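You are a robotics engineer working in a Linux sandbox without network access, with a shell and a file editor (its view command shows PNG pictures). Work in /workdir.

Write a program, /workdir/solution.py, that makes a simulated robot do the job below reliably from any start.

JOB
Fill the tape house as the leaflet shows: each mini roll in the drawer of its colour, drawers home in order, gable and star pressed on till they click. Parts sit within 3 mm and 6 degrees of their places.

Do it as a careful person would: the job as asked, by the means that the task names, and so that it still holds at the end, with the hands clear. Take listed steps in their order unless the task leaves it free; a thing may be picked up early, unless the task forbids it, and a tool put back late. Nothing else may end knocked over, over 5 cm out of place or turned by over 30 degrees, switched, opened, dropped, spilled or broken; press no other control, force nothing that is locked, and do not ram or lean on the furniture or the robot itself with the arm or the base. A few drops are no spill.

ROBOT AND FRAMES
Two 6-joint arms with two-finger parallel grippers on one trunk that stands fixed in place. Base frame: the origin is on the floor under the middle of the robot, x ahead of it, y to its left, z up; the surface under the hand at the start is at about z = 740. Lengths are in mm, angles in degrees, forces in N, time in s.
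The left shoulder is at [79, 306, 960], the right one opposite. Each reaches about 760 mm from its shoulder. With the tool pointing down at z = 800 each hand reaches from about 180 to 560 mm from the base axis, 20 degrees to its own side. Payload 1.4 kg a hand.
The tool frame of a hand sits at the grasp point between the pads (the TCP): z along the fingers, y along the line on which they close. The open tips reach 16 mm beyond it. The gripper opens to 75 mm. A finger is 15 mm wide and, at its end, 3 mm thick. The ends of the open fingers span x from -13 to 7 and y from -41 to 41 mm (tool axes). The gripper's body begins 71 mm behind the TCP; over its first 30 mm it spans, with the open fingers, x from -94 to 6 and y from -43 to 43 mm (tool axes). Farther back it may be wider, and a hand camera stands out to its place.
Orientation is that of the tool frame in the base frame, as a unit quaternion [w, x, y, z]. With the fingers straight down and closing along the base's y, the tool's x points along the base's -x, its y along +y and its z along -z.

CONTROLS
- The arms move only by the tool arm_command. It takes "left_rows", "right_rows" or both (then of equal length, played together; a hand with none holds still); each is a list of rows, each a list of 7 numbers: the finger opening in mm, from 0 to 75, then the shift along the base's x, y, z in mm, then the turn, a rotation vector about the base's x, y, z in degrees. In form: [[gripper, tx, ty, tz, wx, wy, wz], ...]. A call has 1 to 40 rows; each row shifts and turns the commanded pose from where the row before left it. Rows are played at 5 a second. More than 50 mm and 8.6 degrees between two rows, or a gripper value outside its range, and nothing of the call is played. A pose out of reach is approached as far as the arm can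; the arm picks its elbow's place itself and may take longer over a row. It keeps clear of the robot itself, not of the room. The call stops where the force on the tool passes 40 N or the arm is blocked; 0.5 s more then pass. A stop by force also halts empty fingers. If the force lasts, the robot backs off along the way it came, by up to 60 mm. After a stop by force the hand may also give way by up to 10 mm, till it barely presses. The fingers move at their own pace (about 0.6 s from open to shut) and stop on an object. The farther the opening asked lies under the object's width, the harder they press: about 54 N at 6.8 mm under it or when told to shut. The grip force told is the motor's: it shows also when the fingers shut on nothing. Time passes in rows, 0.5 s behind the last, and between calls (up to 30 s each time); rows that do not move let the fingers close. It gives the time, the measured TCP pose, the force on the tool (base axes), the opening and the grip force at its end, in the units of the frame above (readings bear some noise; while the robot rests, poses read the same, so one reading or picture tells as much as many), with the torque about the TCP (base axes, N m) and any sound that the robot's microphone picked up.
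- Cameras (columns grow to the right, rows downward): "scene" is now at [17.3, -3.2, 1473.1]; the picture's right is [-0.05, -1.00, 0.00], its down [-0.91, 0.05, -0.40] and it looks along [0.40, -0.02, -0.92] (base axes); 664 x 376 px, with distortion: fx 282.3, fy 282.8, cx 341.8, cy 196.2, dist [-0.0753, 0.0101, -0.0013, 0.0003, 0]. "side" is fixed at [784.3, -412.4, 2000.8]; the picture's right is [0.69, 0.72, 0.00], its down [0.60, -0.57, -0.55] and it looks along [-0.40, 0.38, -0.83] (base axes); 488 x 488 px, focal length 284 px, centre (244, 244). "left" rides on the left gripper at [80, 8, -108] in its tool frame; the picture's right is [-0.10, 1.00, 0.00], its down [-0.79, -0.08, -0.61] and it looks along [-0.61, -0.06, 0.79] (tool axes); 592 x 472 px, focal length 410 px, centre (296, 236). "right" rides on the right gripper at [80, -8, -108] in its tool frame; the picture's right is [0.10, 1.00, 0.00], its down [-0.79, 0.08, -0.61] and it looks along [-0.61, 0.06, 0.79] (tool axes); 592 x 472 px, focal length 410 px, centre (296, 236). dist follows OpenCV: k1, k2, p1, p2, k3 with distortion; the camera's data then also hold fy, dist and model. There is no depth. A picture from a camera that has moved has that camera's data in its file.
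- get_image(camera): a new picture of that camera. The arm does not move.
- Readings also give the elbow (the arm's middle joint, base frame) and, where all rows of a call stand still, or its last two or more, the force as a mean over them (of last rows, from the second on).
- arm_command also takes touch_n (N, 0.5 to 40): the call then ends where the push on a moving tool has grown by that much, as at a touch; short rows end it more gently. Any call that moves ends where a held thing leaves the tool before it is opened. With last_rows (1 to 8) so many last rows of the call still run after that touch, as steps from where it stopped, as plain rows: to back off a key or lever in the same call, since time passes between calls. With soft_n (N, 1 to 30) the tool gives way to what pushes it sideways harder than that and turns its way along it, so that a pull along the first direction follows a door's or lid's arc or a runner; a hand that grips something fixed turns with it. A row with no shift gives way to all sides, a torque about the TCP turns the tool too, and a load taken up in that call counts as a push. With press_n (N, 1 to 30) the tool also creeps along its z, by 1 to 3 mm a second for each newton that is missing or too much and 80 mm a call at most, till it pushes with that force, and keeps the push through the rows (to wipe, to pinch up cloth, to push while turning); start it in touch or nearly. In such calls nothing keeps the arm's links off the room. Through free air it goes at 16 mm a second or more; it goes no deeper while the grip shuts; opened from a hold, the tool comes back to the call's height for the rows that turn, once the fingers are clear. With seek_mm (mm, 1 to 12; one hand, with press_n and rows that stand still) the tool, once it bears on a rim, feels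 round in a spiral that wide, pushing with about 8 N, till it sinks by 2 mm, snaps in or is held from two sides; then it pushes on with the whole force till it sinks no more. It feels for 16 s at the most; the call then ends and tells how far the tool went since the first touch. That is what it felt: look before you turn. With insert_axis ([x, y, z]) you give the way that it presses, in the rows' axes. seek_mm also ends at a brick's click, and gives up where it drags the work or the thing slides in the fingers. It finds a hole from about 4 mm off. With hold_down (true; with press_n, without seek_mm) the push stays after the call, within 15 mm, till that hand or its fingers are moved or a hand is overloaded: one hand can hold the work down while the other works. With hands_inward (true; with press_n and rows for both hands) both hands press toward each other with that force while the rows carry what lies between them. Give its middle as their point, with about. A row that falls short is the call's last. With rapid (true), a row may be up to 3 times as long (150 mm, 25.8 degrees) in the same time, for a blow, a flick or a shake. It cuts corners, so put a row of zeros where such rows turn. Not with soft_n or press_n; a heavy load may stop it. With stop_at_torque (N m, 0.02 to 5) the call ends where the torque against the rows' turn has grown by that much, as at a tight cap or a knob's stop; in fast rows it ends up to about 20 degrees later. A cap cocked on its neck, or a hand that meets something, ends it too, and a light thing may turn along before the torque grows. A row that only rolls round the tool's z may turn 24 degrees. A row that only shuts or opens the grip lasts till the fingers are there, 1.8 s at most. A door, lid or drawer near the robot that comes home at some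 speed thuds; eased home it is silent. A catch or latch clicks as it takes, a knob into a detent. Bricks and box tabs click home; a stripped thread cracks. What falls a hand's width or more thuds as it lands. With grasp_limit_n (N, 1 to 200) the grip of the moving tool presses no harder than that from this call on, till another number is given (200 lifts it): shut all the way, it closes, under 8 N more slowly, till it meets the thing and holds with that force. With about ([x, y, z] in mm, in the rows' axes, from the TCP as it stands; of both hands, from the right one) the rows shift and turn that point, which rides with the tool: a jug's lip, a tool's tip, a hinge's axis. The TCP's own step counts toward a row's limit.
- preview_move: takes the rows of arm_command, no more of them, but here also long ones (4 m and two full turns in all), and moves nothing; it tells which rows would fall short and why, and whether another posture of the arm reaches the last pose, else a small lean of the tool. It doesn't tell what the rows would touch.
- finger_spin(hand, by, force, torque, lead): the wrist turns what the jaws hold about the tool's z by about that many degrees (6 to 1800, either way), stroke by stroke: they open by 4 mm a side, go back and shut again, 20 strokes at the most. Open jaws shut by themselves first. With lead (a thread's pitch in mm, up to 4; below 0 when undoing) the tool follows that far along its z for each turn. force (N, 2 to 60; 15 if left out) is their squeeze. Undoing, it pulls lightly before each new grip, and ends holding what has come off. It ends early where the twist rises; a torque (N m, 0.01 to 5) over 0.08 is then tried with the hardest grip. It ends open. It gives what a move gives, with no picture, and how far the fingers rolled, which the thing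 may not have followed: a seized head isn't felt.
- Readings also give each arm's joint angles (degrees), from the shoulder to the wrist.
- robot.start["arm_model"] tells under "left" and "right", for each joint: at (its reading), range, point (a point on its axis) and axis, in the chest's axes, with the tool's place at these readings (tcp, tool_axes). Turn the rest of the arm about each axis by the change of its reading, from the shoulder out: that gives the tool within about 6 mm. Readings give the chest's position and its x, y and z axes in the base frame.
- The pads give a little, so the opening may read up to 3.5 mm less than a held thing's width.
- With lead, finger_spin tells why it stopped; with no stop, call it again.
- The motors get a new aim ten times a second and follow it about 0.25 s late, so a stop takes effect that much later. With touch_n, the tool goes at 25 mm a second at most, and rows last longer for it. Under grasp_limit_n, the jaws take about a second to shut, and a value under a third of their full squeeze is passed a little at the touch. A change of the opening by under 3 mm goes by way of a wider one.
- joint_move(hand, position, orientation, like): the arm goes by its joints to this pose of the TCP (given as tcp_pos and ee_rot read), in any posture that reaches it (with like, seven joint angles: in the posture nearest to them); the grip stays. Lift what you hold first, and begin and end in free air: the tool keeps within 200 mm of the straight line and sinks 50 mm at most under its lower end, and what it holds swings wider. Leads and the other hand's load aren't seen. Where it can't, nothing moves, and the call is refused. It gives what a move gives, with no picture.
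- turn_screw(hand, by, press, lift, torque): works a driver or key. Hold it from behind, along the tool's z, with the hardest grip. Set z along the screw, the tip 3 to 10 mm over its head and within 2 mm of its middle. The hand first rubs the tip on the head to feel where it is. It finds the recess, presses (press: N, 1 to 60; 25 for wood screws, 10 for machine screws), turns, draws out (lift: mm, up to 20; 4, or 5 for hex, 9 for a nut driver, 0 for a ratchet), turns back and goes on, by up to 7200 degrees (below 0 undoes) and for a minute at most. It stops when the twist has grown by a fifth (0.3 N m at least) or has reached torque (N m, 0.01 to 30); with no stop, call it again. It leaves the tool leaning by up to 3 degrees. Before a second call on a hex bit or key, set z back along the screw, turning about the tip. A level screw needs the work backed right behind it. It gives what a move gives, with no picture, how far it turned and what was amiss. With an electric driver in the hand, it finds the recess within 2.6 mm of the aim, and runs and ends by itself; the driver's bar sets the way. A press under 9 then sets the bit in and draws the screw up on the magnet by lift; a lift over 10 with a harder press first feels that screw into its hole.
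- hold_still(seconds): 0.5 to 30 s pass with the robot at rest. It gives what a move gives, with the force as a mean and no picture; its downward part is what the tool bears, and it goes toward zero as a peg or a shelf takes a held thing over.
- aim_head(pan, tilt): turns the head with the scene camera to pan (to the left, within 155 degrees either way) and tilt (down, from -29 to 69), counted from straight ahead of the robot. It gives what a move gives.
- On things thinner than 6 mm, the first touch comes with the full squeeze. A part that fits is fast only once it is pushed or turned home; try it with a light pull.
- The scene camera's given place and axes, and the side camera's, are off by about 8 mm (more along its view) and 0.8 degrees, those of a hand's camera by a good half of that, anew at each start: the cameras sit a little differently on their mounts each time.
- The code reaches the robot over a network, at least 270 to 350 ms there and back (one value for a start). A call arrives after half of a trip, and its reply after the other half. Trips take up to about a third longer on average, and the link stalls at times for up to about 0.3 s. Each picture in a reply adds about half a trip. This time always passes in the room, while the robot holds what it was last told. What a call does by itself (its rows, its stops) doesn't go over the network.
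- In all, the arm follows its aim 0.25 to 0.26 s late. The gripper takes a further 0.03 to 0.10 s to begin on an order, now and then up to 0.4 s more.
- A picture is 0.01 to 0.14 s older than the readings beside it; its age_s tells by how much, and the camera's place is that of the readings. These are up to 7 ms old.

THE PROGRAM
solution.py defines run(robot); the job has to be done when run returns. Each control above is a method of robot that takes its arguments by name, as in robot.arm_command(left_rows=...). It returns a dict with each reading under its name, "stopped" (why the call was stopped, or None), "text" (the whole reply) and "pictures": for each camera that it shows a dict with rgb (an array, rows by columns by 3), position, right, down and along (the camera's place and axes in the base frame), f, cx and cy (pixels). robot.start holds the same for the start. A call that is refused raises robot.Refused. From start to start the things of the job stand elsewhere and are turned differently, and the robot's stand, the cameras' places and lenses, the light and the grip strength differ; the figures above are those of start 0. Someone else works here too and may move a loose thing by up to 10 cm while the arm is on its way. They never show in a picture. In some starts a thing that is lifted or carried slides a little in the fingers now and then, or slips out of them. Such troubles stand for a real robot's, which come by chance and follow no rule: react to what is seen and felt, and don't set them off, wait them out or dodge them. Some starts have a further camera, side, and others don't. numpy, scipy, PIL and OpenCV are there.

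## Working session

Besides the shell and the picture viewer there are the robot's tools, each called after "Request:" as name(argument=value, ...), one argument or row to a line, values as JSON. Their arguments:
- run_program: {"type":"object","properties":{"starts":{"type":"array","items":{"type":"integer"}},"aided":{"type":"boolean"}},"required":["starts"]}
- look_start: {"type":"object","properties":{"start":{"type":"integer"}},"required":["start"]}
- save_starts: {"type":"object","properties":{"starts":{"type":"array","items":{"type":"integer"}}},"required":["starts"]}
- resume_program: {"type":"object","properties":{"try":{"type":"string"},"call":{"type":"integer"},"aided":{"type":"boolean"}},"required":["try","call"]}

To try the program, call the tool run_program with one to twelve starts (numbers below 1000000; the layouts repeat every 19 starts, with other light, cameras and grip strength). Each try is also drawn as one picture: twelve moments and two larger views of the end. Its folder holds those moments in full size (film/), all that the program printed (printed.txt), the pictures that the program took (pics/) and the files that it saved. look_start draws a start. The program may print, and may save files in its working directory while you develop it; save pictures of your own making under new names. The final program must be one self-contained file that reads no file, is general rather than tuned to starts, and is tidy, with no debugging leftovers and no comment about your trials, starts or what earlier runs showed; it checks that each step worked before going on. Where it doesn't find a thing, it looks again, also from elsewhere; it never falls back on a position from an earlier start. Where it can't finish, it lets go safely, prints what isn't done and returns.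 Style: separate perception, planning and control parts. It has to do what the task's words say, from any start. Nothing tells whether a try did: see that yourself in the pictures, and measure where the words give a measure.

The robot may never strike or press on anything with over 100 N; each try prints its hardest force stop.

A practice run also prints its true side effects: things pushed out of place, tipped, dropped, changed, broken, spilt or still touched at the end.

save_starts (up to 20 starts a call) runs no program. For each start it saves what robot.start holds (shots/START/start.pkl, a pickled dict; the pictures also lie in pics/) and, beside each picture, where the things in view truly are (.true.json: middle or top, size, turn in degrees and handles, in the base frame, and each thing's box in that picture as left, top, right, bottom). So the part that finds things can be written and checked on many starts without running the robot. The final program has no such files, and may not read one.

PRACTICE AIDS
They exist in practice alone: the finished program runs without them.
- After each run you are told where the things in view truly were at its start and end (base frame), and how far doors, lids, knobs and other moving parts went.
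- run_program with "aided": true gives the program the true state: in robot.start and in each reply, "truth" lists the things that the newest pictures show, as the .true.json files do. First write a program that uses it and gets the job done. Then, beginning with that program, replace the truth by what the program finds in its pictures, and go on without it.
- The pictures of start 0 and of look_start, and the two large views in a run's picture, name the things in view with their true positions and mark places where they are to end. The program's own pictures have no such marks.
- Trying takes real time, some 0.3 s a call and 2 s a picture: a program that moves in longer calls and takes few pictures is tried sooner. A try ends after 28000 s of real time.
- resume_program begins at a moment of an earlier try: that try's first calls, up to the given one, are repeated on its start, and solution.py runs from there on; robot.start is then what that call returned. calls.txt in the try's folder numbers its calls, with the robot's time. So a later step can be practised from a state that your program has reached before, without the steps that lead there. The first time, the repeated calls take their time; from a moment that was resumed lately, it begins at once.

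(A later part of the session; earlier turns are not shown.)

Request:
run_program(
  starts=[171,172,173,174,175,176,177,178,179,180],
)

```text
start 171: the program ran to its end; ended at 1594 s after 915 calls; force stops 0; side effects: none; picture: runs/035_start171/film.png
truly, at the start (base frame, mm): plywood house middle [416.0, -197.0, 787.0], turned -172.0 degrees; little drawer middle [561.0, -436.0, 753.0], turned 163.0 degrees; mini roll middle [573.0, 64.0, 747.0], turned -144.0 degrees; little drawer middle [443.0, -83.0, 753.0], turned 162.0 degrees; mini roll middle [592.0, -512.0, 747.0], turned -65.0 degrees; little drawer middle [550.0, -354.0, 753.0], turned -2.0 degrees; mini roll middle [357.0, -62.0, 747.0], turned -58.0 degrees; little drawer middle [479.0, 152.0, 753.0], turned -55.0 degrees; mini roll middle [359.0, 8.0, 747.0], turned -136.0 degrees; little drawer middle [377.0, -381.0, 753.0], turned 93.0 degrees; mini roll middle [668.0, -73.0, 747.0], turned -14.0 degrees; little drawer middle [404.0, 308.0, 753.0], turned 84.0 degrees; mini roll middle [553.0, 388.0, 747.0], turned -67.0 degrees; little drawer middle [677.0, 403.0, 753.0], turned 53.0 degrees; mini roll middle [318.0, -548.0, 747.0], turned -20.0 degrees; little drawer middle [461.0, -329.0, 753.0], turned -165.0 degrees
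truly, at the end (base frame, mm): plywood house middle [479.0, 20.0, 787.0], turned -89.0 degrees; little drawer middle [454.0, 99.0, 808.0], turned -89.0 degrees; mini roll middle [461.0, 97.0, 807.0], turned -146.0 degrees; little drawer middle [454.0, 45.0, 808.0], turned -89.0 degrees; mini roll middle [462.0, 45.0, 807.0], turned 13.0 degrees; little drawer middle [455.0, -7.0, 808.0], turned -89.0 degrees; mini roll middle [463.0, -7.0, 807.0], turned 176.0 degrees; little drawer middle [456.0, -61.0, 808.0], turned -89.0 degrees; mini roll middle [463.0, -61.0, 807.0], turned -74.0 degrees; little drawer middle [454.0, 99.0, 777.0], turned -89.0 degrees; mini roll middle [462.0, 99.0, 775.0], turned -14.0 degrees; little drawer middle [455.0, 46.0, 777.0], turned -89.0 degrees; mini roll middle [462.0, 45.0, 775.0], turned -129.0 degrees; little drawer middle [455.0, -7.0, 777.0], turned -89.0 degrees; mini roll middle [462.0, -6.0, 775.0], turned 65.0 degrees; little drawer middle [456.0, -60.0, 777.0], turned -90.0 degrees
Trying again, as the red drawer has moved in the fingers.
Trying again, as the white drawer has moved in the fingers.
The house is filled, and gable and star have clicked.

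start 172: the program ran to its end; ended at 1325 s after 763 calls; force stops 0; side effects: none; picture: runs/035_start172/film.png
truly, at the start (base frame, mm): plywood house middle [538.0, -48.0, 787.0], turned -90.0 degrees; little drawer middle [443.0, -83.0, 753.0], turned -95.0 degrees; mini roll middle [496.0, 242.0, 747.0], turned 84.0 degrees; little drawer middle [450.0, 379.0, 753.0], turned 141.0 degrees; mini roll middle [409.0, -529.0, 747.0], turned 137.0 degrees; little drawer middle [753.0, -482.0, 753.0], turned -178.0 degrees; mini roll middle [351.0, -79.0, 747.0], turned 45.0 degrees; little drawer middle [533.0, 118.0, 753.0], turned -108.0 degrees; mini roll middle [578.0, 465.0, 747.0], turned -171.0 degrees; little drawer middle [291.0, -187.0, 753.0], turned 123.0 degrees; mini roll middle [586.0, -430.0, 747.0], turned 91.0 degrees; little drawer middle [668.0, -29.0, 753.0], turned -31.0 degrees; mini roll middle [368.0, 240.0, 747.0], turned -116.0 degrees; little drawer middle [376.0, 99.0, 753.0], turned 76.0 degrees; mini roll middle [667.0, -180.0, 747.0], turned 63.0 degrees; little drawer middle [376.0, -290.0, 753.0], turned -30.0 degrees
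truly, at the end (base frame, mm): plywood house middle [495.0, 16.0, 787.0], turned -89.0 degrees; little drawer middle [468.0, 95.0, 808.0], turned -89.0 degrees; mini roll middle [474.0, 95.0, 807.0], turned 46.0 degrees; little drawer middle [469.0, 42.0, 808.0], turned -89.0 degrees; little drawer middle [470.0, -10.0, 808.0], turned -89.0 degrees; little drawer middle [471.0, -64.0, 808.0], turned -89.0 degrees; mini roll middle [478.0, -64.0, 807.0], turned 146.0 degrees; little drawer middle [469.0, 96.0, 777.0], turned -89.0 degrees; little drawer middle [470.0, 42.0, 777.0], turned -89.0 degrees; mini roll middle [476.0, 42.0, 775.0], turned -136.0 degrees; little drawer middle [471.0, -11.0, 777.0], turned -89.0 degrees; little drawer middle [472.0, -64.0, 777.0], turned -89.0 degrees; mini roll middle [477.0, -65.0, 775.0], turned -37.0 degrees; gable middle [480.0, 16.0, 865.0], turned -89.0 degrees; star middle [480.0, 16.0, 928.0], turned -89.0 degrees; star block middle [561.0, -323.0, 749.0], turned -112.0 degrees
The house is filled, and gable and star have clicked.

start 173: the program ran to its end; ended at 1386 s after 773 calls; force stops 0; side effects: none; picture: runs/035_start173/film.png
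truly, at the start (base frame, mm): plywood house middle [493.0, -89.0, 787.0], turned -90.0 degrees; little drawer middle [753.0, -357.0, 753.0], turned 167.0 degrees; mini roll middle [352.0, 157.0, 747.0], turned 130.0 degrees; little drawer middle [513.0, 98.0, 753.0], turned 73.0 degrees; mini roll middle [556.0, -425.0, 747.0], turned 24.0 degrees; little drawer middle [539.0, -305.0, 753.0], turned -44.0 degrees; mini roll middle [458.0, 399.0, 747.0], turned -55.0 degrees; little drawer middle [752.0, 283.0, 753.0], turned -164.0 degrees; mini roll middle [463.0, 288.0, 747.0], turned -58.0 degrees; little drawer middle [334.0, -389.0, 753.0], turned -37.0 degrees; mini roll middle [591.0, -82.0, 747.0], turned -48.0 degrees; little drawer middle [349.0, 19.0, 753.0], turned 64.0 degrees; mini roll middle [393.0, 92.0, 747.0], turned 29.0 degrees; little drawer middle [545.0, 323.0, 753.0], turned -34.0 degrees; mini roll middle [306.0, -158.0, 747.0], turned 19.0 degrees; little drawer middle [603.0, -558.0, 753.0], turned -18.0 degrees
truly, at the end (base frame, mm): plywood house middle [499.0, 13.0, 787.0], turned -91.0 degrees; little drawer middle [475.0, 92.0, 808.0], turned -91.0 degrees; little drawer middle [474.0, 39.0, 808.0], turned -91.0 degrees; mini roll middle [479.0, 39.0, 807.0], turned 80.0 degrees; little drawer middle [474.0, -13.0, 808.0], turned -91.0 degrees; little drawer middle [473.0, -66.0, 808.0], turned -91.0 degrees; little drawer middle [475.0, 94.0, 777.0], turned -91.0 degrees; little drawer middle [475.0, 40.0, 777.0], turned -91.0 degrees; little drawer middle [474.0, -14.0, 777.0], turned -91.0 degrees; little drawer middle [473.0, -67.0, 777.0], turned -91.0 degrees; gable middle [484.0, 13.0, 865.0], turned -91.0 degrees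; star middle [484.0, 13.0, 928.0], turned -90.0 degrees
The house is filled, and gable and star have clicked.

start 174: the program ran to its end; ended at 1367 s after 768 calls; force stops 0; side effects: none; picture: runs/035_start174/film.png
truly, at the start (base frame, mm): plywood house middle [440.0, 14.0, 787.0], turned 0.0 degrees; little drawer middle [598.0, -319.0, 753.0], turned 40.0 degrees; little drawer middle [526.0, 401.0, 753.0], turned 1.0 degrees; little drawer middle [385.0, -387.0, 753.0], turned -95.0 degrees; little drawer middle [307.0, 119.0, 753.0], turned 31.0 degrees; mini roll middle [415.0, 128.0, 747.0], turned -56.0 degrees; little drawer middle [574.0, -487.0, 753.0], turned 49.0 degrees; mini roll middle [623.0, -84.0, 747.0], turned -158.0 degrees; little drawer middle [753.0, 184.0, 753.0], turned -86.0 degrees; mini roll middle [534.0, 228.0, 747.0], turned 27.0 degrees; little drawer middle [270.0, 358.0, 753.0], turned -51.0 degrees; little drawer middle [329.0, -239.0, 753.0], turned -83.0 degrees; mini roll middle [507.0, -94.0, 747.0], turned 116.0 degrees; gable middle [626.0, 291.0, 786.0], turned -87.0 degrees; star middle [589.0, -201.0, 782.0], turned -62.0 degrees; star block middle [589.0, -201.0, 749.0], turned -62.0 degrees
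truly, at the end (base frame, mm): plywood house middle [506.0, 29.0, 787.0], turned -91.0 degrees; little drawer middle [482.0, 109.0, 808.0], turned -91.0 degrees; mini roll middle [488.0, 106.0, 807.0], turned 83.0 degrees; little drawer middle [481.0, 56.0, 808.0], turned -91.0 degrees; little drawer middle [481.0, 4.0, 808.0], turned -91.0 degrees; little drawer middle [480.0, -50.0, 808.0], turned -91.0 degrees; little drawer middle [483.0, 110.0, 777.0], turned -91.0 degrees; little drawer middle [482.0, 56.0, 777.0], turned -91.0 degrees; little drawer middle [481.0, 4.0, 777.0], turned -91.0 degrees; mini roll middle [487.0, 5.0, 775.0], turned 55.0 degrees; little drawer middle [480.0, -50.0, 777.0], turned -91.0 degrees; gable middle [491.0, 30.0, 865.0], turned -91.0 degrees; star middle [491.0, 30.0, 928.0], turned -90.0 degrees; gable rest middle [623.0, 295.0, 748.0], turned -79.0 degrees
Trying again, as the blue drawer has moved.
The house is filled, and gable and star have clicked.

start 175: the program ran to its end; ended at 1428 s after 815 calls; force stops 0; side effects: none; picture: runs/035_start175/film.png
truly, at the start (base frame, mm): plywood house middle [579.0, -65.0, 787.0], turned 90.0 degrees; little drawer middle [385.0, -474.0, 753.0], turned 106.0 degrees; mini roll middle [390.0, 217.0, 747.0], turned -168.0 degrees; little drawer middle [437.0, 437.0, 753.0], turned -78.0 degrees; mini roll middle [436.0, -344.0, 747.0], turned 136.0 degrees; little drawer middle [673.0, -372.0, 753.0], turned 120.0 degrees; mini roll middle [506.0, 338.0, 747.0], turned 94.0 degrees; little drawer middle [522.0, 262.0, 753.0], turned -128.0 degrees; mini roll middle [431.0, 115.0, 747.0], turned -160.0 degrees; little drawer middle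 [490.0, -482.0, 753.0], turned -111.0 degrees; mini roll middle [532.0, -248.0, 747.0], turned 176.0 degrees; little drawer middle [426.0, -15.0, 753.0], turned -118.0 degrees; mini roll middle [341.0, 280.0, 747.0], turned -14.0 degrees; little drawer middle [513.0, 125.0, 753.0], turned 177.0 degrees; mini roll middle [707.0, -492.0, 747.0], turned -5.0 degrees; little drawer middle [427.0, -251.0, 753.0], turned 112.0 degrees
truly, at the end (base frame, mm): plywood house middle [492.0, 28.0, 787.0], turned -90.0 degrees; little drawer middle [467.0, 107.0, 808.0], turned -90.0 degrees; little drawer middle [467.0, 54.0, 808.0], turned -90.0 degrees; little drawer middle [467.0, 1.0, 808.0], turned -90.0 degrees; little drawer middle [467.0, -52.0, 808.0], turned -90.0 degrees; little drawer middle [467.0, 108.0, 777.0], turned -90.0 degrees; little drawer middle [467.0, 54.0, 777.0], turned -90.0 degrees; little drawer middle [467.0, 1.0, 777.0], turned -90.0 degrees; little drawer middle [467.0, -52.0, 777.0], turned -90.0 degrees; gable middle [477.0, 28.0, 865.0], turned -90.0 degrees; star middle [477.0, 28.0, 928.0], turned -90.0 degrees
The house is filled, and gable and star have clicked.

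start 176: the program ran to its end; ended at 1446 s after 873 calls; force stops 0; side effects: none; picture: runs/035_start176/film.png
truly, at the start (base frame, mm): plywood house middle [551.0, -44.0, 787.0], turned -84.0 degrees; little drawer middle [674.0, -507.0, 753.0], turned 115.0 degrees; mini roll middle [309.0, 247.0, 747.0], turned 150.0 degrees; little drawer middle [443.0, 11.0, 753.0], turned -28.0 degrees; mini roll middle [464.0, -282.0, 747.0], turned -57.0 degrees; little drawer middle [586.0, -479.0, 753.0], turned 83.0 degrees; mini roll middle [585.0, 124.0, 747.0], turned -120.0 degrees; little drawer middle [520.0, 281.0, 753.0], turned 20.0 degrees; mini roll middle [335.0, 172.0, 747.0], turned -49.0 degrees; little drawer middle [431.0, -512.0, 753.0], turned -86.0 degrees; mini roll middle [554.0, -398.0, 747.0], turned -133.0 degrees; little drawer middle [303.0, 64.0, 753.0], turned -123.0 degrees; mini roll middle [395.0, 358.0, 747.0], turned -127.0 degrees; little drawer middle [490.0, 170.0, 753.0], turned -150.0 degrees; mini roll middle [625.0, -401.0, 747.0], turned -160.0 degrees; little drawer middle [480.0, -399.0, 753.0], turned 92.0 degrees
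truly, at the end (base frame, mm): plywood house middle [493.0, 13.0, 787.0], turned -91.0 degrees; little drawer middle [470.0, 92.0, 808.0], turned -91.0 degrees; little drawer middle [469.0, 39.0, 808.0], turned -91.0 degrees; little drawer middle [468.0, -13.0, 808.0], turned -91.0 degrees; little drawer middle [467.0, -66.0, 808.0], turned -91.0 degrees; little drawer middle [470.0, 93.0, 777.0], turned -91.0 degrees; little drawer middle [469.0, 39.0, 777.0], turned -91.0 degrees; little drawer middle [468.0, -13.0, 777.0], turned -91.0 degrees; little drawer middle [467.0, -66.0, 777.0], turned -91.0 degrees; gable middle [478.0, 13.0, 865.0], turned -91.0 degrees; star middle [478.0, 13.0, 928.0], turned -90.0 degrees
Trying again, as the orange drawer has moved in the fingers.
The house is filled, and gable and star have clicked.

start 177: the program ran to its end; ended at 1343 s after 800 calls; force stops 0; side effects: none; picture: runs/035_start177/film.png
truly, at the start (base frame, mm): plywood house middle [456.0, 120.0, 787.0], turned 27.0 degrees; little drawer middle [591.0, -156.0, 753.0], turned -101.0 degrees; mini roll middle [459.0, 560.0, 747.0], turned 23.0 degrees; little drawer middle [703.0, 85.0, 753.0], turned -7.0 degrees; mini roll middle [409.0, -38.0, 747.0], turned 99.0 degrees; little drawer middle [507.0, -57.0, 753.0], turned -106.0 degrees; mini roll middle [582.0, 613.0, 747.0], turned -87.0 degrees; little drawer middle [434.0, 425.0, 753.0], turned -102.0 degrees; mini roll middle [624.0, 112.0, 747.0], turned 6.0 degrees; little drawer middle [691.0, -267.0, 753.0], turned 142.0 degrees; mini roll middle [345.0, -107.0, 747.0], turned -68.0 degrees; little drawer middle [593.0, 281.0, 753.0], turned 89.0 degrees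; mini roll middle [466.0, 349.0, 747.0], turned 36.0 degrees; little drawer middle [323.0, 270.0, 753.0], turned -165.0 degrees; mini roll middle [402.0, -231.0, 747.0], turned -27.0 degrees; little drawer middle [320.0, -274.0, 753.0], turned 34.0 degrees
truly, at the end (base frame, mm): plywood house middle [435.0, 43.0, 787.0], turned -78.0 degrees; little drawer middle [395.0, 115.0, 808.0], turned -78.0 degrees; little drawer middle [406.0, 63.0, 808.0], turned -78.0 degrees; little drawer middle [417.0, 11.0, 808.0], turned -78.0 degrees; little drawer middle [427.0, -41.0, 808.0], turned -78.0 degrees; little drawer middle [396.0, 115.0, 777.0], turned -78.0 degrees; little drawer middle [406.0, 63.0, 777.0], turned -78.0 degrees; little drawer middle [417.0, 11.0, 777.0], turned -78.0 degrees; little drawer middle [427.0, -41.0, 777.0], turned -78.0 degrees; gable middle [421.0, 40.0, 865.0], turned -79.0 degrees; star middle [421.0, 40.0, 928.0], turned -79.0 degrees
Trying again, as the blue roll has moved.
The house is filled, and gable and star have clicked.

start 178: the program ran to its end; ended at 1287 s after 726 calls; force stops 0; side effects: none; picture: runs/035_start178/film.png
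truly, at the start (base frame, mm): plywood house middle [533.0, -153.0, 787.0], turned -84.0 degrees; little drawer middle [641.0, -261.0, 753.0], turned 118.0 degrees; mini roll middle [535.0, 258.0, 747.0], turned 63.0 degrees; little drawer middle [551.0, 130.0, 753.0], turned 103.0 degrees; mini roll middle [377.0, -318.0, 747.0], turned 55.0 degrees; little drawer middle [334.0, -493.0, 753.0], turned -38.0 degrees; mini roll middle [371.0, 38.0, 747.0], turned 158.0 degrees; little drawer middle [365.0, -135.0, 753.0], turned -59.0 degrees; mini roll middle [614.0, 282.0, 747.0], turned 86.0 degrees; little drawer middle [664.0, -458.0, 753.0], turned 21.0 degrees; mini roll middle [431.0, -544.0, 747.0], turned -130.0 degrees; little drawer middle [440.0, 211.0, 753.0], turned -103.0 degrees; mini roll middle [396.0, 325.0, 747.0], turned 61.0 degrees; little drawer middle [642.0, -168.0, 753.0], turned 39.0 degrees; mini roll middle [479.0, -651.0, 747.0], turned 174.0 degrees; little drawer middle [562.0, -434.0, 753.0], turned -107.0 degrees
truly, at the end (base frame, mm): plywood house middle [494.0, 17.0, 787.0], turned -91.0 degrees; little drawer middle [470.0, 97.0, 808.0], turned -91.0 degrees; little drawer middle [469.0, 43.0, 808.0], turned -91.0 degrees; little drawer middle [469.0, -9.0, 808.0], turned -91.0 degrees; little drawer middle [468.0, -62.0, 808.0], turned -91.0 degrees; little drawer middle [470.0, 98.0, 777.0], turned -91.0 degrees; little drawer middle [470.0, 44.0, 777.0], turned -91.0 degrees; little drawer middle [469.0, -9.0, 777.0], turned -91.0 degrees; little drawer middle [469.0, -62.0, 777.0], turned -91.0 degrees; gable middle [479.0, 17.0, 865.0], turned -91.0 degrees; star middle [479.0, 17.0, 928.0], turned -91.0 degrees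; star block middle [522.0, -327.0, 749.0], turned -94.0 degrees
Trying again, as the orange drawer slips in the fingers.
The house is filled, and gable and star have clicked.

start 179: the program ran to its end; ended at 1536 s after 916 calls; force stops 1, the hardest at 40 N; side effects: none; picture: runs/035_start179/film.png
truly, at the start (base frame, mm): plywood house middle [428.0, -89.0, 787.0], turned 151.0 degrees; little drawer middle [509.0, -434.0, 753.0], turned 120.0 degrees; mini roll middle [457.0, 278.0, 747.0], turned 16.0 degrees; little drawer middle [549.0, 313.0, 753.0], turned -17.0 degrees; mini roll middle [765.0, -299.0, 747.0], turned -177.0 degrees; little drawer middle [502.0, -574.0, 753.0], turned 64.0 degrees; mini roll middle [647.0, 78.0, 747.0], turned 174.0 degrees; little drawer middle [316.0, 369.0, 753.0], turned -3.0 degrees; mini roll middle [591.0, -59.0, 747.0], turned 166.0 degrees; little drawer middle [641.0, -400.0, 753.0], turned -75.0 degrees; mini roll middle [757.0, -481.0, 747.0], turned -120.0 degrees; little drawer middle [617.0, -200.0, 753.0], turned -123.0 degrees; mini roll middle [443.0, 129.0, 747.0], turned 72.0 degrees; little drawer middle [412.0, 421.0, 753.0], turned 142.0 degrees; mini roll middle [636.0, -577.0, 747.0], turned 123.0 degrees; little drawer middle [368.0, -258.0, 753.0], turned -153.0 degrees
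truly, at the end (base frame, mm): plywood house middle [494.0, 16.0, 787.0], turned -90.0 degrees; little drawer middle [470.0, 96.0, 808.0], turned -90.0 degrees; little drawer middle [470.0, 43.0, 808.0], turned -90.0 degrees; little drawer middle [469.0, -11.0, 808.0], turned -91.0 degrees; little drawer middle [469.0, -64.0, 808.0], turned -91.0 degrees; little drawer middle [470.0, 96.0, 777.0], turned -90.0 degrees; little drawer middle [470.0, 42.0, 777.0], turned -90.0 degrees; little drawer middle [469.0, -11.0, 777.0], turned -90.0 degrees; little drawer middle [469.0, -64.0, 777.0], turned -90.0 degrees; gable middle [479.0, 16.0, 865.0], turned -90.0 degrees; star middle [479.0, 16.0, 928.0], turned 90.0 degrees; star block middle [540.0, -316.0, 749.0], turned -67.0 degrees
Trying again, as the white roll does not show where it should.
Trying again, as the blue roll does not show where it should.
Trying again, as the white drawer slips in the fingers.
Trying again, as the left arm stopped: stopped in row 9 (left hand): the force on the tool passed its limit at 40 N (the readings are from after the stop); the commanded pose is now the measured one.
Trying again, as a pose is out of reach.
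The house is filled, and gable and star have clicked.

start 180: the program ran to its end; ended at 1576 s after 918 calls; force stops 0; side effects: none; picture: runs/035_start180/film.png
truly, at the start (base frame, mm): plywood house middle [425.0, -76.0, 787.0], turned -179.0 degrees; little drawer middle [516.0, -343.0, 753.0], turned -151.0 degrees; mini roll middle [384.0, 83.0, 747.0], turned 99.0 degrees; little drawer middle [556.0, 63.0, 753.0], turned 81.0 degrees; mini roll middle [441.0, -490.0, 747.0], turned 18.0 degrees; little drawer middle [625.0, -263.0, 753.0], turned 172.0 degrees; mini roll middle [624.0, -64.0, 747.0], turned 30.0 degrees; little drawer middle [517.0, 268.0, 753.0], turned -73.0 degrees; mini roll middle [406.0, 152.0, 747.0], turned 57.0 degrees; little drawer middle [668.0, -503.0, 753.0], turned 40.0 degrees; mini roll middle [372.0, -245.0, 747.0], turned 150.0 degrees; little drawer middle [311.0, 210.0, 753.0], turned -23.0 degrees; mini roll middle [404.0, 447.0, 747.0], turned -91.0 degrees; little drawer middle [773.0, 218.0, 753.0], turned -80.0 degrees; mini roll middle [456.0, -177.0, 747.0], turned 38.0 degrees; little drawer middle [294.0, -370.0, 753.0], turned 144.0 degrees
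truly, at the end (base frame, mm): plywood house middle [511.0, 15.0, 787.0], turned -91.0 degrees; little drawer middle [487.0, 95.0, 808.0], turned -91.0 degrees; little drawer middle [486.0, 41.0, 808.0], turned -91.0 degrees; little drawer middle [485.0, -11.0, 808.0], turned -91.0 degrees; little drawer middle [484.0, -65.0, 808.0], turned -91.0 degrees; little drawer middle [488.0, 95.0, 777.0], turned -91.0 degrees; little drawer middle [487.0, 42.0, 777.0], turned -91.0 degrees; little drawer middle [486.0, -11.0, 777.0], turned -91.0 degrees; little drawer middle [485.0, -65.0, 777.0], turned -91.0 degrees; gable middle [496.0, 15.0, 865.0], turned -91.0 degrees; star middle [496.0, 15.0, 928.0], turned -91.0 degrees; star block middle [537.0, -205.0, 749.0], turned -84.0 degrees
The house is filled, and gable and star have clicked.
```

```bash
cd /workdir; ls runs/035_start174; ls runs/035_start174/film; ls runs/035_start174/pics | head -8; ls runs/035_start174/pics | wc -l; sed -n 1,5p runs/035_start174/calls.txt | cut -c1-200; grep -n -i "stop\|snap\|thud" runs/035_start179/calls.txt | cut -c1-220 | head; df -h /workdir | tail -1
```

```text
calls.txt
film
film.png
pics
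printed.txt
solution.py
00_0s.png
01_47s.png
02_96s.png
03_141s.png
04_230s.png
05_320s.png
06_493s.png
07_685s.png
08_851s.png
09_997s.png
10_1226s.png
11_1367s.png
000_left.json
000_left.png
000_right.json
000_right.png
000_scene.json
000_scene.png
000_side.json
000_side.png
648
1 0.3 s get_image
2 1.9 s arm_command
3 2.3 s get_image
4 6.4 s arm_command
5 6.8 s get_image
/dev/vda        252G  5.0G   77G   7% /
```

View /workdir/runs/035_start174/film.png

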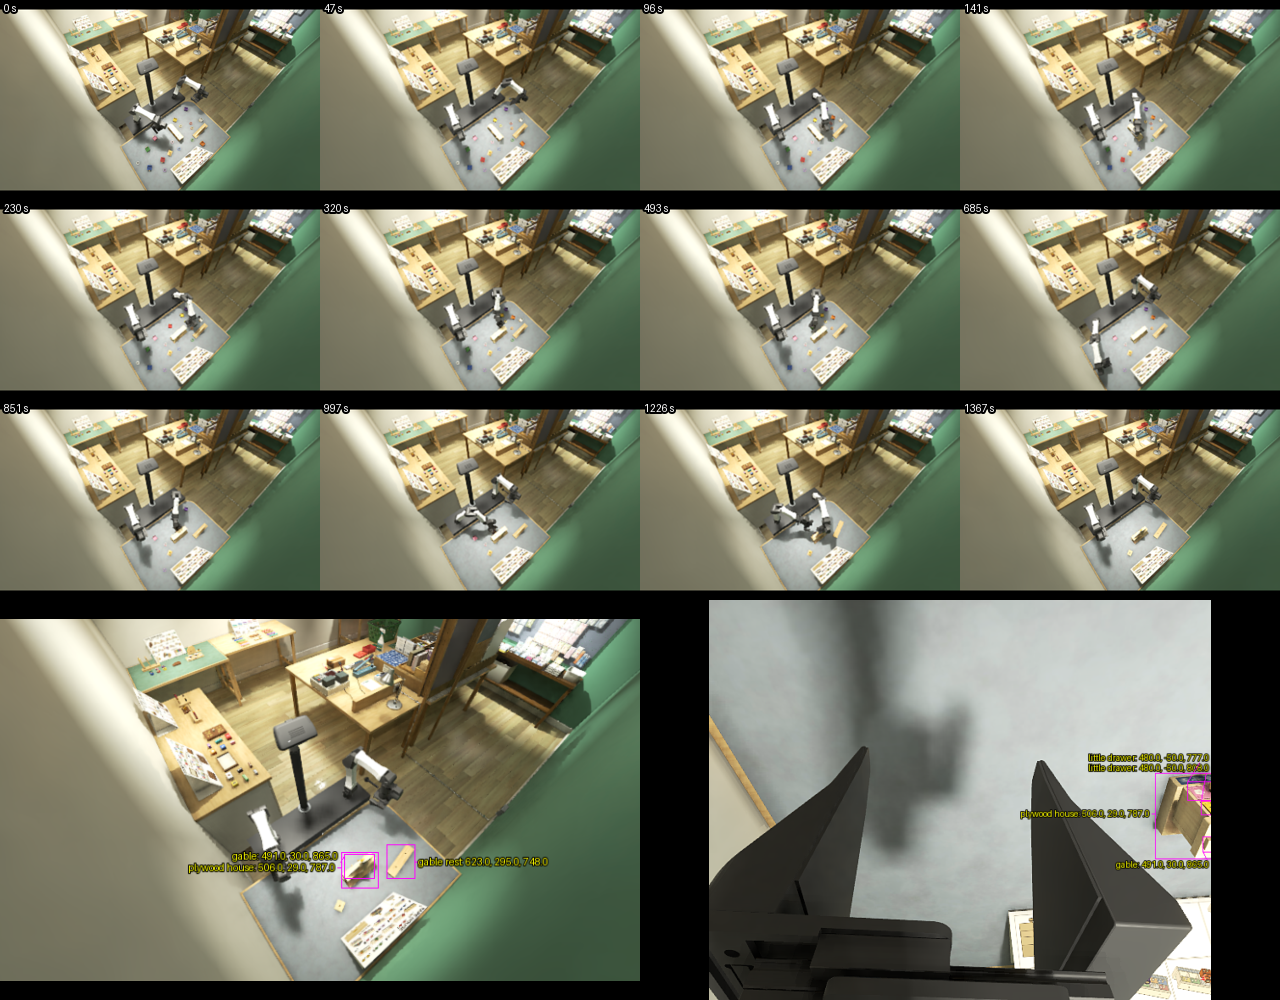

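```bash
cd /workdir; cat > dev/f1.py <<'E'
import sys,glob,cv2,numpy as np,re
run=sys.argv[1];tiles=[]
for d in sorted(glob.glob(f'/workdir/runs/{run}_start*')):
    p=sorted(glob.glob(d+'/pics/*.png'),key=lambda s:int(re.search(r'/(\d+)_\w+\.png',s).group(1)))
    im=cv2.imread(p[-1]);print(p[-2:][0][-30:],p[-1][-14:])
    im=im[20:340,90:510].copy();cv2.putText(im,d[-3:],(4,20),0,0.7,(0,0,255),2);tiles.append(im)
while len(tiles)%4: tiles.append(tiles[0]*0)
cv2.imwrite('/workdir/v/a.png',np.vstack([np.hstack(tiles[k:k+4]) for k in range(0,len(tiles),4)]))
E
python3 dev/f1.py 035; cat runs/035_start174/pics/100_*.json; ls runs/035_start174/pics | sed -n 200,210p; grep -c get_image runs/035_start174/calls.txt
```

```text
035_start171/pics/973_left.png /976_right.png
035_start172/pics/818_left.png /822_right.png
035_start173/pics/830_left.png /833_right.png
35_start174/pics/823_right.png /828_right.png
035_start175/pics/872_left.png /875_right.png
035_start176/pics/932_left.png /936_right.png
035_start177/pics/856_left.png /859_right.png
035_start178/pics/781_left.png /784_right.png
035_start179/pics/974_left.png /977_right.png
035_start180/pics/975_left.png /978_right.png
271_right.png
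273_right.json
273_right.png
278_right.json
278_right.png
282_right.json
282_right.png
285_right.json
285_right.png
287_right.json
287_right.png
320cat: 'runs/035_start174/pics/100_*.json': No such file or directory
```

View /workdir/v/a.png

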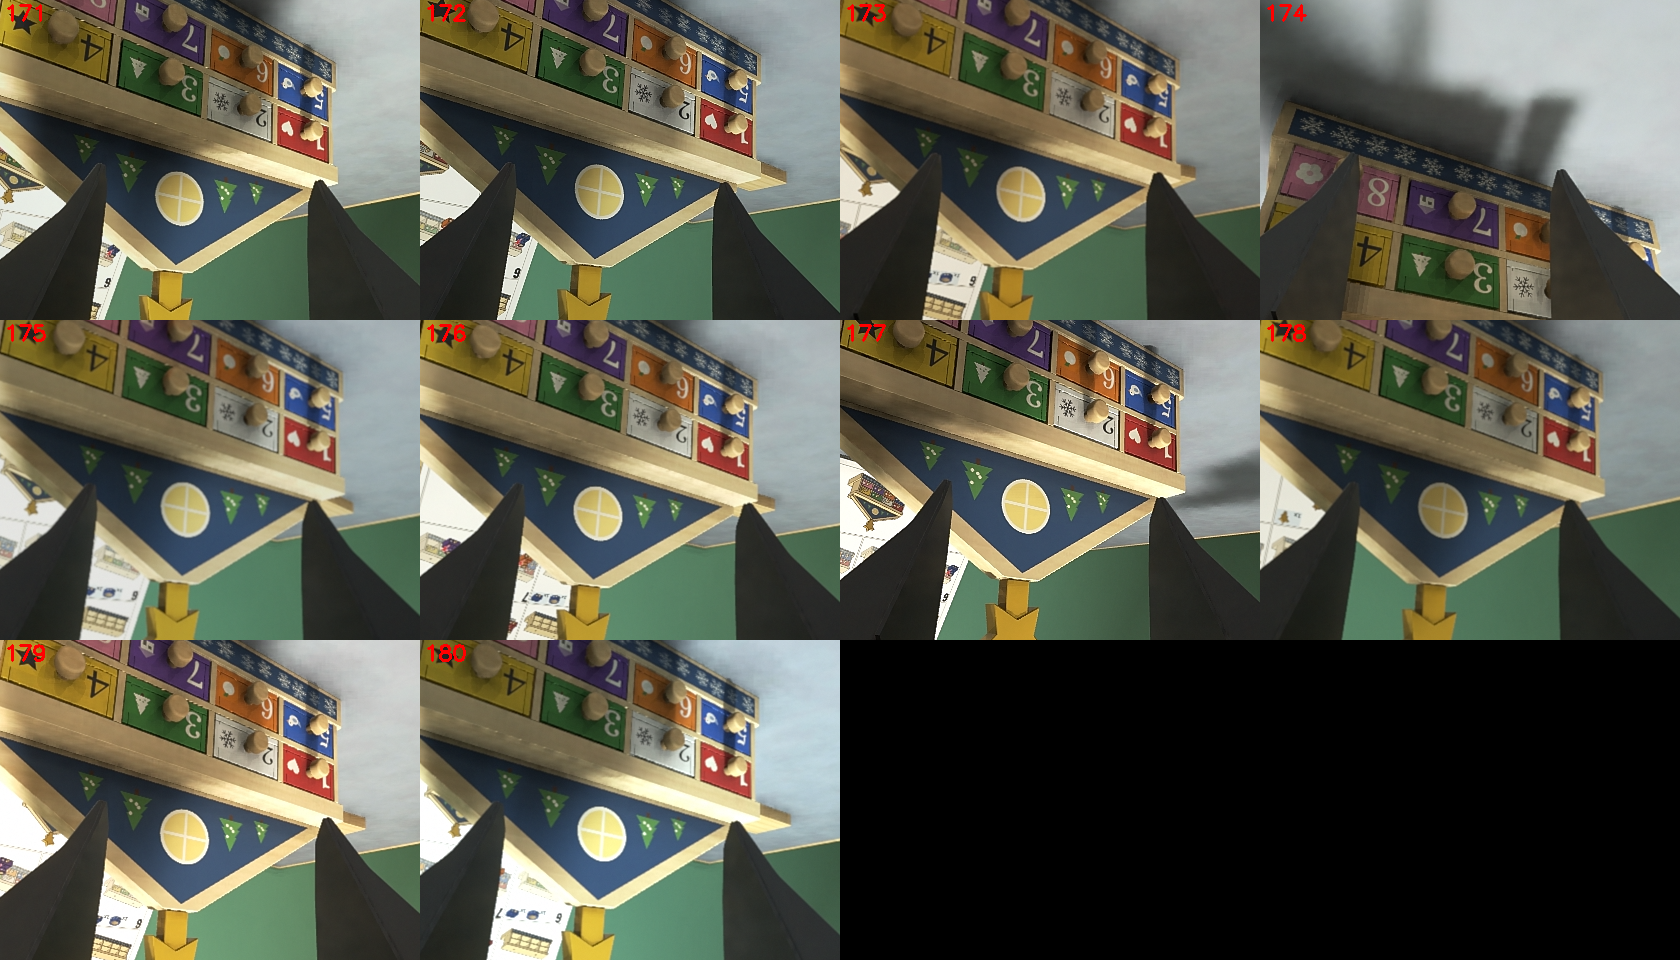

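```bash
cd /workdir; cat runs/035_start174/pics/273_right.json; cat > dev/f2.py <<'E'
# rolls in the held drawers, from the program's own pictures: fits drawer and roll afresh in each picture
import sys,glob,cv2,numpy as np,re,json,pickle
sys.path.insert(0,'/workdir/dev');sys.dont_write_bytecode=True
from final_v1 import *
np.set_printoptions(precision=1,suppress=True,linewidth=200)
run=sys.argv[1];out={}
for d in sorted(glob.glob(f'/workdir/runs/{run}_start*')):
    p=sorted(glob.glob(d+'/pics/*_left.png')+glob.glob(d+'/pics/*_right.png'),key=lambda s:int(re.search(r'/(\d+)_\w+\.png',s).group(1)))
    groups=[];last=-9
    for k,f in enumerate(p):
        j=json.load(open(f[:-3]+'json'));side=1 if 'left.png' in f else -1
        ch=Chain(side,(0,0,960));tool=camera_of(j)@inverse(ch.mount)
        dr=tool@inverse(STOWING_GRASP.seat);pitch=np.degrees(np.arcsin(dr[2,0]))
        if not(-9<pitch<23 and abs(yaw_of(dr))<22 and 370<dr[0,3]<500 and abs(dr[1,3]-20)<130 and 745<dr[2,3]<825): continue
        j['rgb']=cv2.imread(f)[...,::-1];pic=Picture(j);back=inverse(ch.mount);hands=hand_parts(back,46.)
        g=back@inverse(STOWING_GRASP.seat)
        s=max((Sighting(pic,DRAWER,g@shift(x,0,z),np.diag(np.array([3,1.5,3,1.2,3,1.2])**2),hands) for x,z in((0,0),(4,0),(-4,0),(0,4),(0,-4))),key=lambda s:s.support)
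        if s.support<0.36: continue
        r=max((Sighting(pic,ROLL,s.pose@ROLL_SEAT@shift(x,y),np.diag(np.array([1.5,1.5,.2,.2,.2,0])**2),hands+[(DRAWER,s.pose)]) for x,y in((0,0),(2,2),(2,-2),(-2,2),(-2,-2))),key=lambda s:s.support)
        if r.support<0.4: continue
        if k-last>6: groups.append([])
        last=k;groups[-1].append((f,(inverse(s.pose)@r.pose)[:2,3],s.support,r.support,pitch,dr[0,3],pic.pixels(carry(s.pose,(0,0,20)))))
    out[d[-3:]]=groups
    print(d[-3:],len(groups),*['%d:%s'%(len(g),g[-1][1]) for g in groups],flush=True)
pickle.dump(out,open(f'/workdir/dev/f2_{run}.pkl','wb'))
E
time python3 dev/f2.py 035
```

```text
{"position": [314.2, 47.8, 865.5], "right": [-0.0477, 0.9974, -0.054], "down": [0.3637, 0.0676, 0.929], "along": [0.9304, 0.0246, -0.3659], "f": 409.5, "cx": 296.0, "cy": 236.0, "age_s": 0.026}171 11 8:[ 2.9 -1. ] 1:[3.1 1. ] 5:[4.  0.1] 7:[1.9 2.5] 1:[ 0.3 -1. ] 7:[5.2 0.2] 1:[-1.5 -0.3] 8:[ 1.7 -1. ] 1:[-1.5  1.2] 7:[-0.5  1.6] 7:[1.2 0.3]
172 8 11:[2.1 0.3] 6:[4.3 0.4] 6:[ 1.8 -1.8] 7:[ 2.1 -1.1] 6:[1.8 0.8] 8:[2.  0.1] 8:[3.4 1.8] 14:[-1.1 -1.4]
173 8 6:[2.3 0.1] 7:[1.8 0.8] 6:[ 3.3 -0.8] 7:[0.9 0.8] 6:[ 1.6 -0. ] 6:[ 2.5 -0.8] 8:[0.1 1.3] 8:[ 2.9 -0.8]
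174 8 8:[-2.3  1.7] 6:[ 3.1 -0.8] 5:[1.4 0.1] 7:[-1.2 -1. ] 7:[ 2.2 -0.4] 6:[ 1.4 -2. ] 6:[4.7 1.3] 9:[ 2.3 -0.2]
175 9 7:[1.  1.7] 8:[2.5 0.4] 5:[0.9 0.3] 6:[2.  1.5] 6:[3.8 0.9] 7:[-0.   0.6] 5:[ 4.3 -0.6] 1:[-1.3  2.2] 7:[1.7 0.7]
176 10 7:[2.2 1.7] 7:[1.3 1.2] 7:[ 1.3 -0.2] 7:[-0.5  0.6] 6:[ 2.9 -0.2] 2:[-1.  -0.9] 10:[1.6 0.4] 6:[4.8 1.7] 1:[-2.   1.3] 6:[3.4 0.9]
177 8 7:[-1.7 -2. ] 6:[0.1 0.4] 6:[3.6 1. ] 5:[4.2 0.7] 7:[-0.5  2.1] 6:[ 3.6 -1. ] 8:[1.5 0.8] 7:[ 2.9 -0.5]
178 9 1:[-1.3  0.5] 5:[3.5 2.7] 6:[-0.5 -0.5] 7:[ 3.3 -0.8] 6:[ 3.6 -1.1] 9:[ 0.9 -1.3] 6:[-2.3 -1.2] 8:[-2.  -0.6] 7:[ 3.8 -0.6]
179 8 7:[ 2.2 -0.8] 6:[4.8 0.3] 6:[4.2 1.4] 6:[5.  1.3] 7:[ 3.8 -0.8] 8:[1.9 0.4] 7:[3.  0.2] 7:[2.  2.4]
180 10 14:[1.2 0.1] 11:[ 3.1 -0.1] 7:[2.1 0.1] 6:[ 3.2 -0.1] 1:[0.4 2.2] 1:[2.4 2.2] 6:[2.7 0.1] 7:[ 2.6 -0.5] 6:[ 2.9 -0.6] 6:[ 4.8 -0.5]
real	1m13.201s
user	2m20.411s
sys	0m0.924s
```

```bash
cd /workdir; cat > dev/f3.py <<'E'
import sys,pickle,cv2,numpy as np
np.set_printoptions(precision=1,suppress=True,linewidth=200)
o=pickle.load(open(f'/workdir/dev/f2_{sys.argv[1]}.pkl','rb'));rows=[]
for s,gs in o.items():
    gs=[g for g in gs if len(g)>3];row=[];txt=[]
    for g in gs:
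        h=[e for e in g[:-2]][-3:];m=np.median([e[1] for e in h],axis=0);txt.append('%4.1f,%4.1f(%.1f)'%(*m,np.linalg.norm(m)))
        e=g[-3];im=cv2.imread(e[0]);x,y=e[6].astype(int)
        t=cv2.getRectSubPix(im,(190,150),(float(x),float(y)));cv2.putText(t,s,(2,14),0,0.5,(0,255,255),1);row.append(t)
    print(s,len(gs),*txt);rows.append(np.hstack((row+[row[0]*0]*8)[:8]))
cv2.imwrite('/workdir/v/a.png',np.vstack(rows))
E
python3 dev/f3.py 035
```

```text
171 7  3.1,-1.1(3.3)  2.9, 0.1(2.9)  1.0,-0.6(1.2)  3.0, 0.5(3.1)  2.4,-0.6(2.4)  0.4, 2.0(2.0) -1.3, 1.1(1.7)
172 8  0.2, 0.3(0.4)  2.0, 0.4(2.0)  0.9,-1.3(1.6)  0.6,-0.9(1.0) -0.2, 0.7(0.8)  0.7,-0.4(0.8)  1.1, 1.4(1.8) -0.3,-0.9(0.9)
173 8  1.4, 0.1(1.4) -0.8,-0.5(0.9)  1.1,-0.6(1.2)  0.9, 0.8(1.2)  0.4, 0.4(0.6)  0.5,-0.7(0.9)  0.1, 1.1(1.1)  0.9,-1.0(1.3)
174 8 -0.4,-1.9(2.0)  1.3,-0.7(1.5) -0.3, 0.3(0.4)  1.2,-0.0(1.2)  1.6,-0.1(1.6)  0.2,-1.7(1.7)  1.7, 1.3(2.1)  0.5, 0.1(0.5)
175 8  1.9,-0.6(2.0) -0.0, 0.4(0.4) -0.1, 0.4(0.4)  0.5, 1.4(1.5)  2.5, 1.0(2.7)  0.3, 0.8(0.8)  0.0,-0.6(0.6)  1.0, 0.8(1.2)
176 8 -0.8,-1.0(1.3) -0.3, 1.1(1.2)  1.5, 0.1(1.5)  1.9,-0.9(2.1)  1.5, 0.5(1.6)  0.4, 0.2(0.4)  1.3, 1.6(2.1)  0.6, 0.9(1.1)
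177 8 -0.5,-0.3(0.5)  0.2, 1.0(1.0)  1.5, 0.9(1.8)  1.3, 0.5(1.4) -1.0, 2.0(2.2)  1.0,-0.7(1.2) -0.0, 0.8(0.8) -0.0,-0.7(0.7)
178 8  1.8, 1.3(2.2) -0.4,-0.2(0.4)  2.6,-0.0(2.6)  0.4,-0.7(0.8)  2.9,-1.1(3.1) -0.7, 0.2(0.7)  1.8,-0.4(1.9)  1.4,-0.1(1.4)
179 8  0.3,-0.7(0.7)  2.0, 0.5(2.0)  1.5, 0.8(1.7)  0.1, 0.1(0.2)  0.3,-0.3(0.5) -0.5, 0.6(0.7)  0.4, 0.2(0.5)  1.0, 2.3(2.5)
180 8  1.4, 0.7(1.6)  1.1,-0.0(1.1)  0.3, 0.2(0.3)  0.9, 0.1(0.9)  1.2, 0.6(1.3) -0.1, 0.1(0.1)  1.9,-0.0(2.0)  2.6,-0.7(2.7)
```

View /workdir/v/a.png

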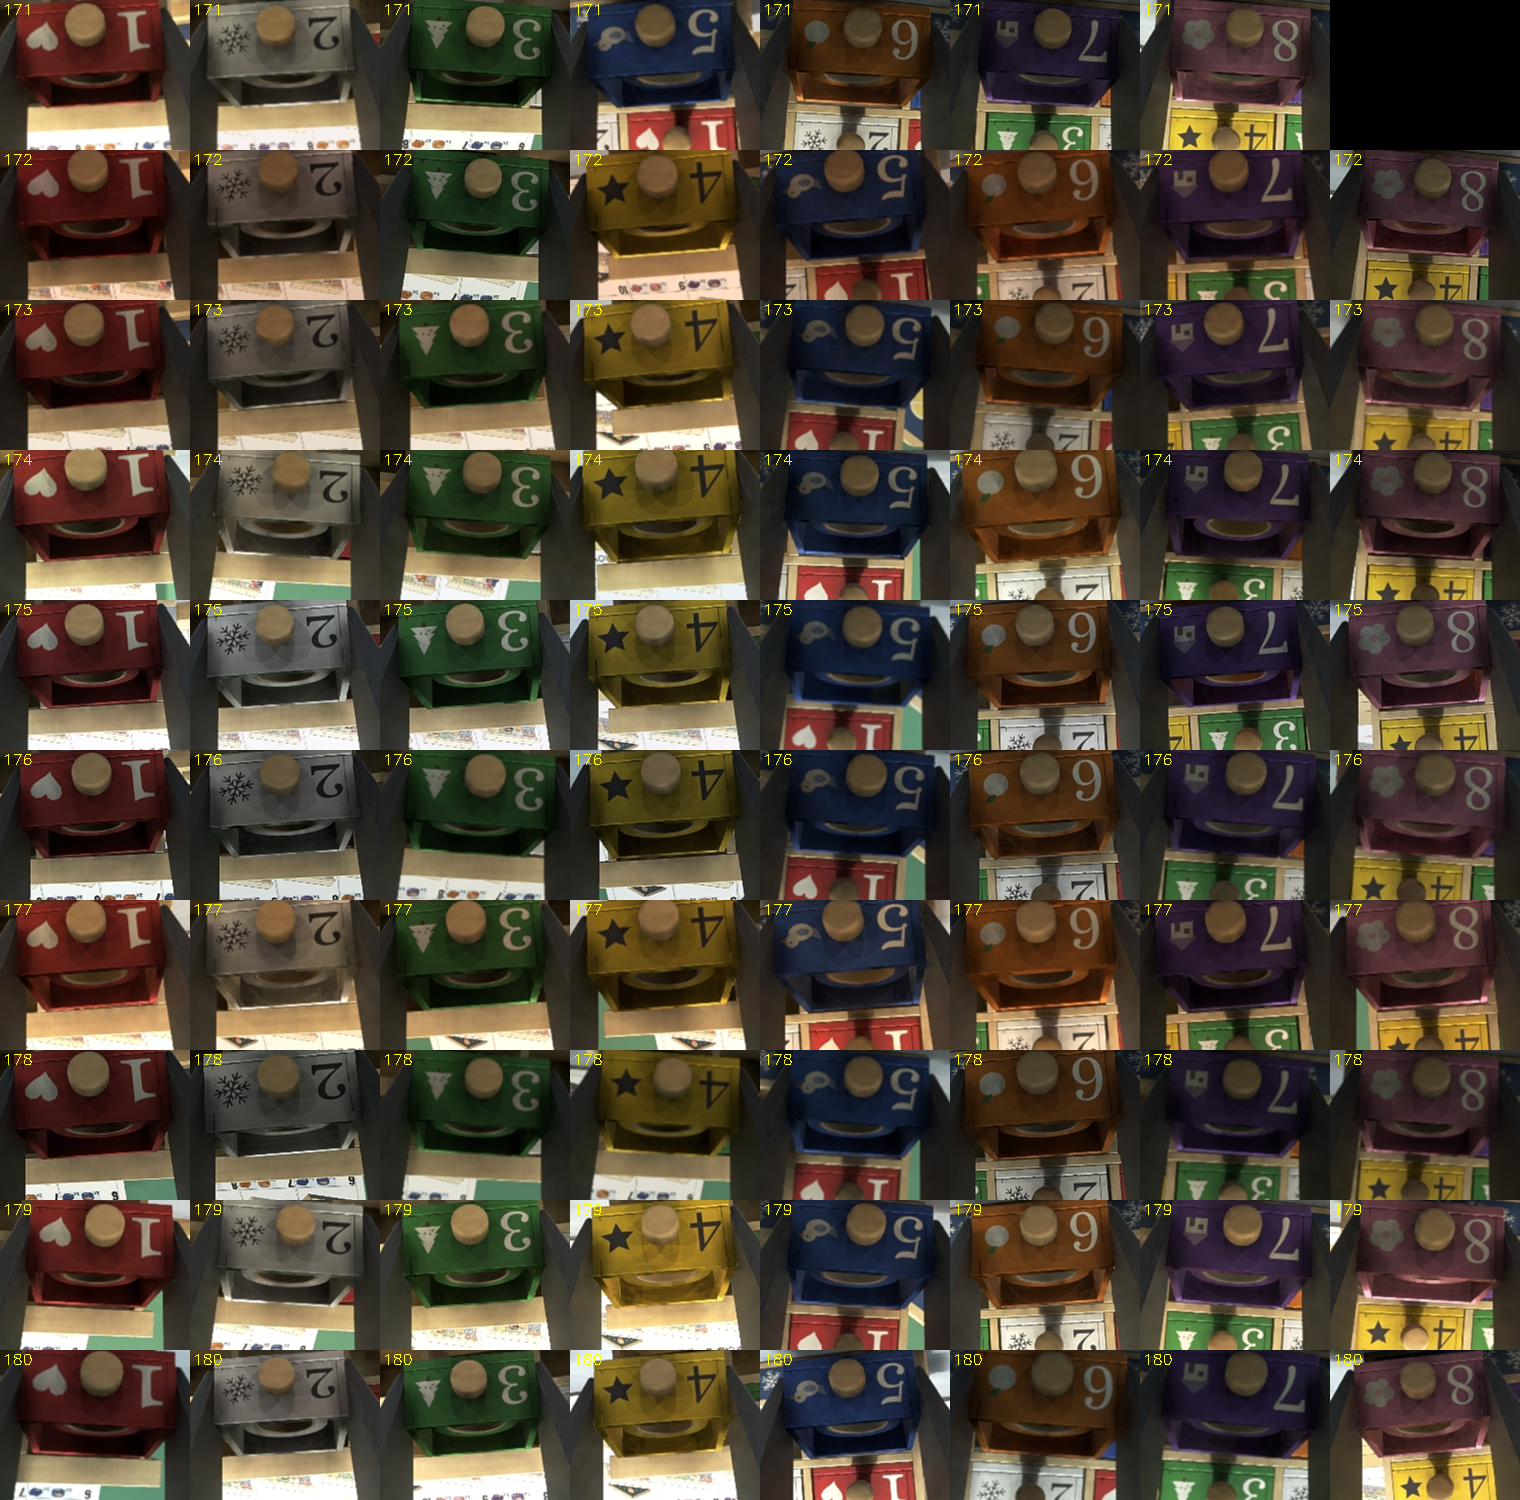

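```bash
cd /workdir; cat > dev/f4.py <<'E'
import sys,glob,re,json,numpy as np
sys.path.insert(0,'/workdir/dev');sys.dont_write_bytecode=True
from final_v1 import *
np.set_printoptions(precision=0,suppress=True,linewidth=200)
d=glob.glob(f'/workdir/runs/{sys.argv[1]}')[0];lim=float(sys.argv[3])
p=sorted(glob.glob(d+'/pics/*_left.png')+glob.glob(d+'/pics/*_right.png'),key=lambda s:int(re.search(r'/(\d+)_\w+\.png',s).group(1)))[2:]
calls=[l.split() for l in open(d+'/calls.txt') if 'get_image' in l]
for f,c in zip(p,calls):
    if sys.argv[2] not in f: continue
    j=json.load(open(f[:-3]+'json'));ch=Chain(1 if 'left.png' in f else -1,(0,0,960));tool=camera_of(j)@inverse(ch.mount);q=ch.solve(tool)
    if q[2]<lim and (len(sys.argv)<5 or int(sys.argv[4])<=int(c[0])<=int(sys.argv[5])): print(c[0],c[1],f.split('/')[-1],tool[:3,3],q)
E
python3 dev/f4.py 035_start179 left 48 | cut -c1-110
```

```text
395 684.5 442_left.png [640.  80. 795.] [ 18.  75.  31.  41.  76. -17.]
397 687.2 444_left.png [640.  80. 795.] [ 18.  75.  31.  41.  76. -17.]
465 795.2 515_left.png [ 424. -213.  799.] [53. 75. 31. 39. 84. -3.]
467 798.3 517_left.png [ 423. -213.  770.] [53. 81. 23. 42. 83. -3.]
805 1368.2 865_left.png [646. 259. 863.] [ -5.  62.  45.  46.  44. -57.]
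807 1370.8 867_left.png [649. 263. 822.] [ -5.  66.  47.  41.  44. -57.]
814 1383.5 874_left.png [616. 264. 870.] [ -7.  62.  42.  61.  41. -74.]
816 1386.4 876_left.png [616. 252. 863.] [ -4.  65.  37.  65.  47. -72.]
818 1389.2 878_left.png [616. 258. 810.] [ -4.  66.  45.  55.  48. -72.]
820 1391.1 880_left.png [617. 259. 814.] [ -5.  67.  45.  55.  45. -73.]
823 1395.0 884_left.png [619. 259. 843.] [ -5.  66.  40.  60.  45. -73.]
```

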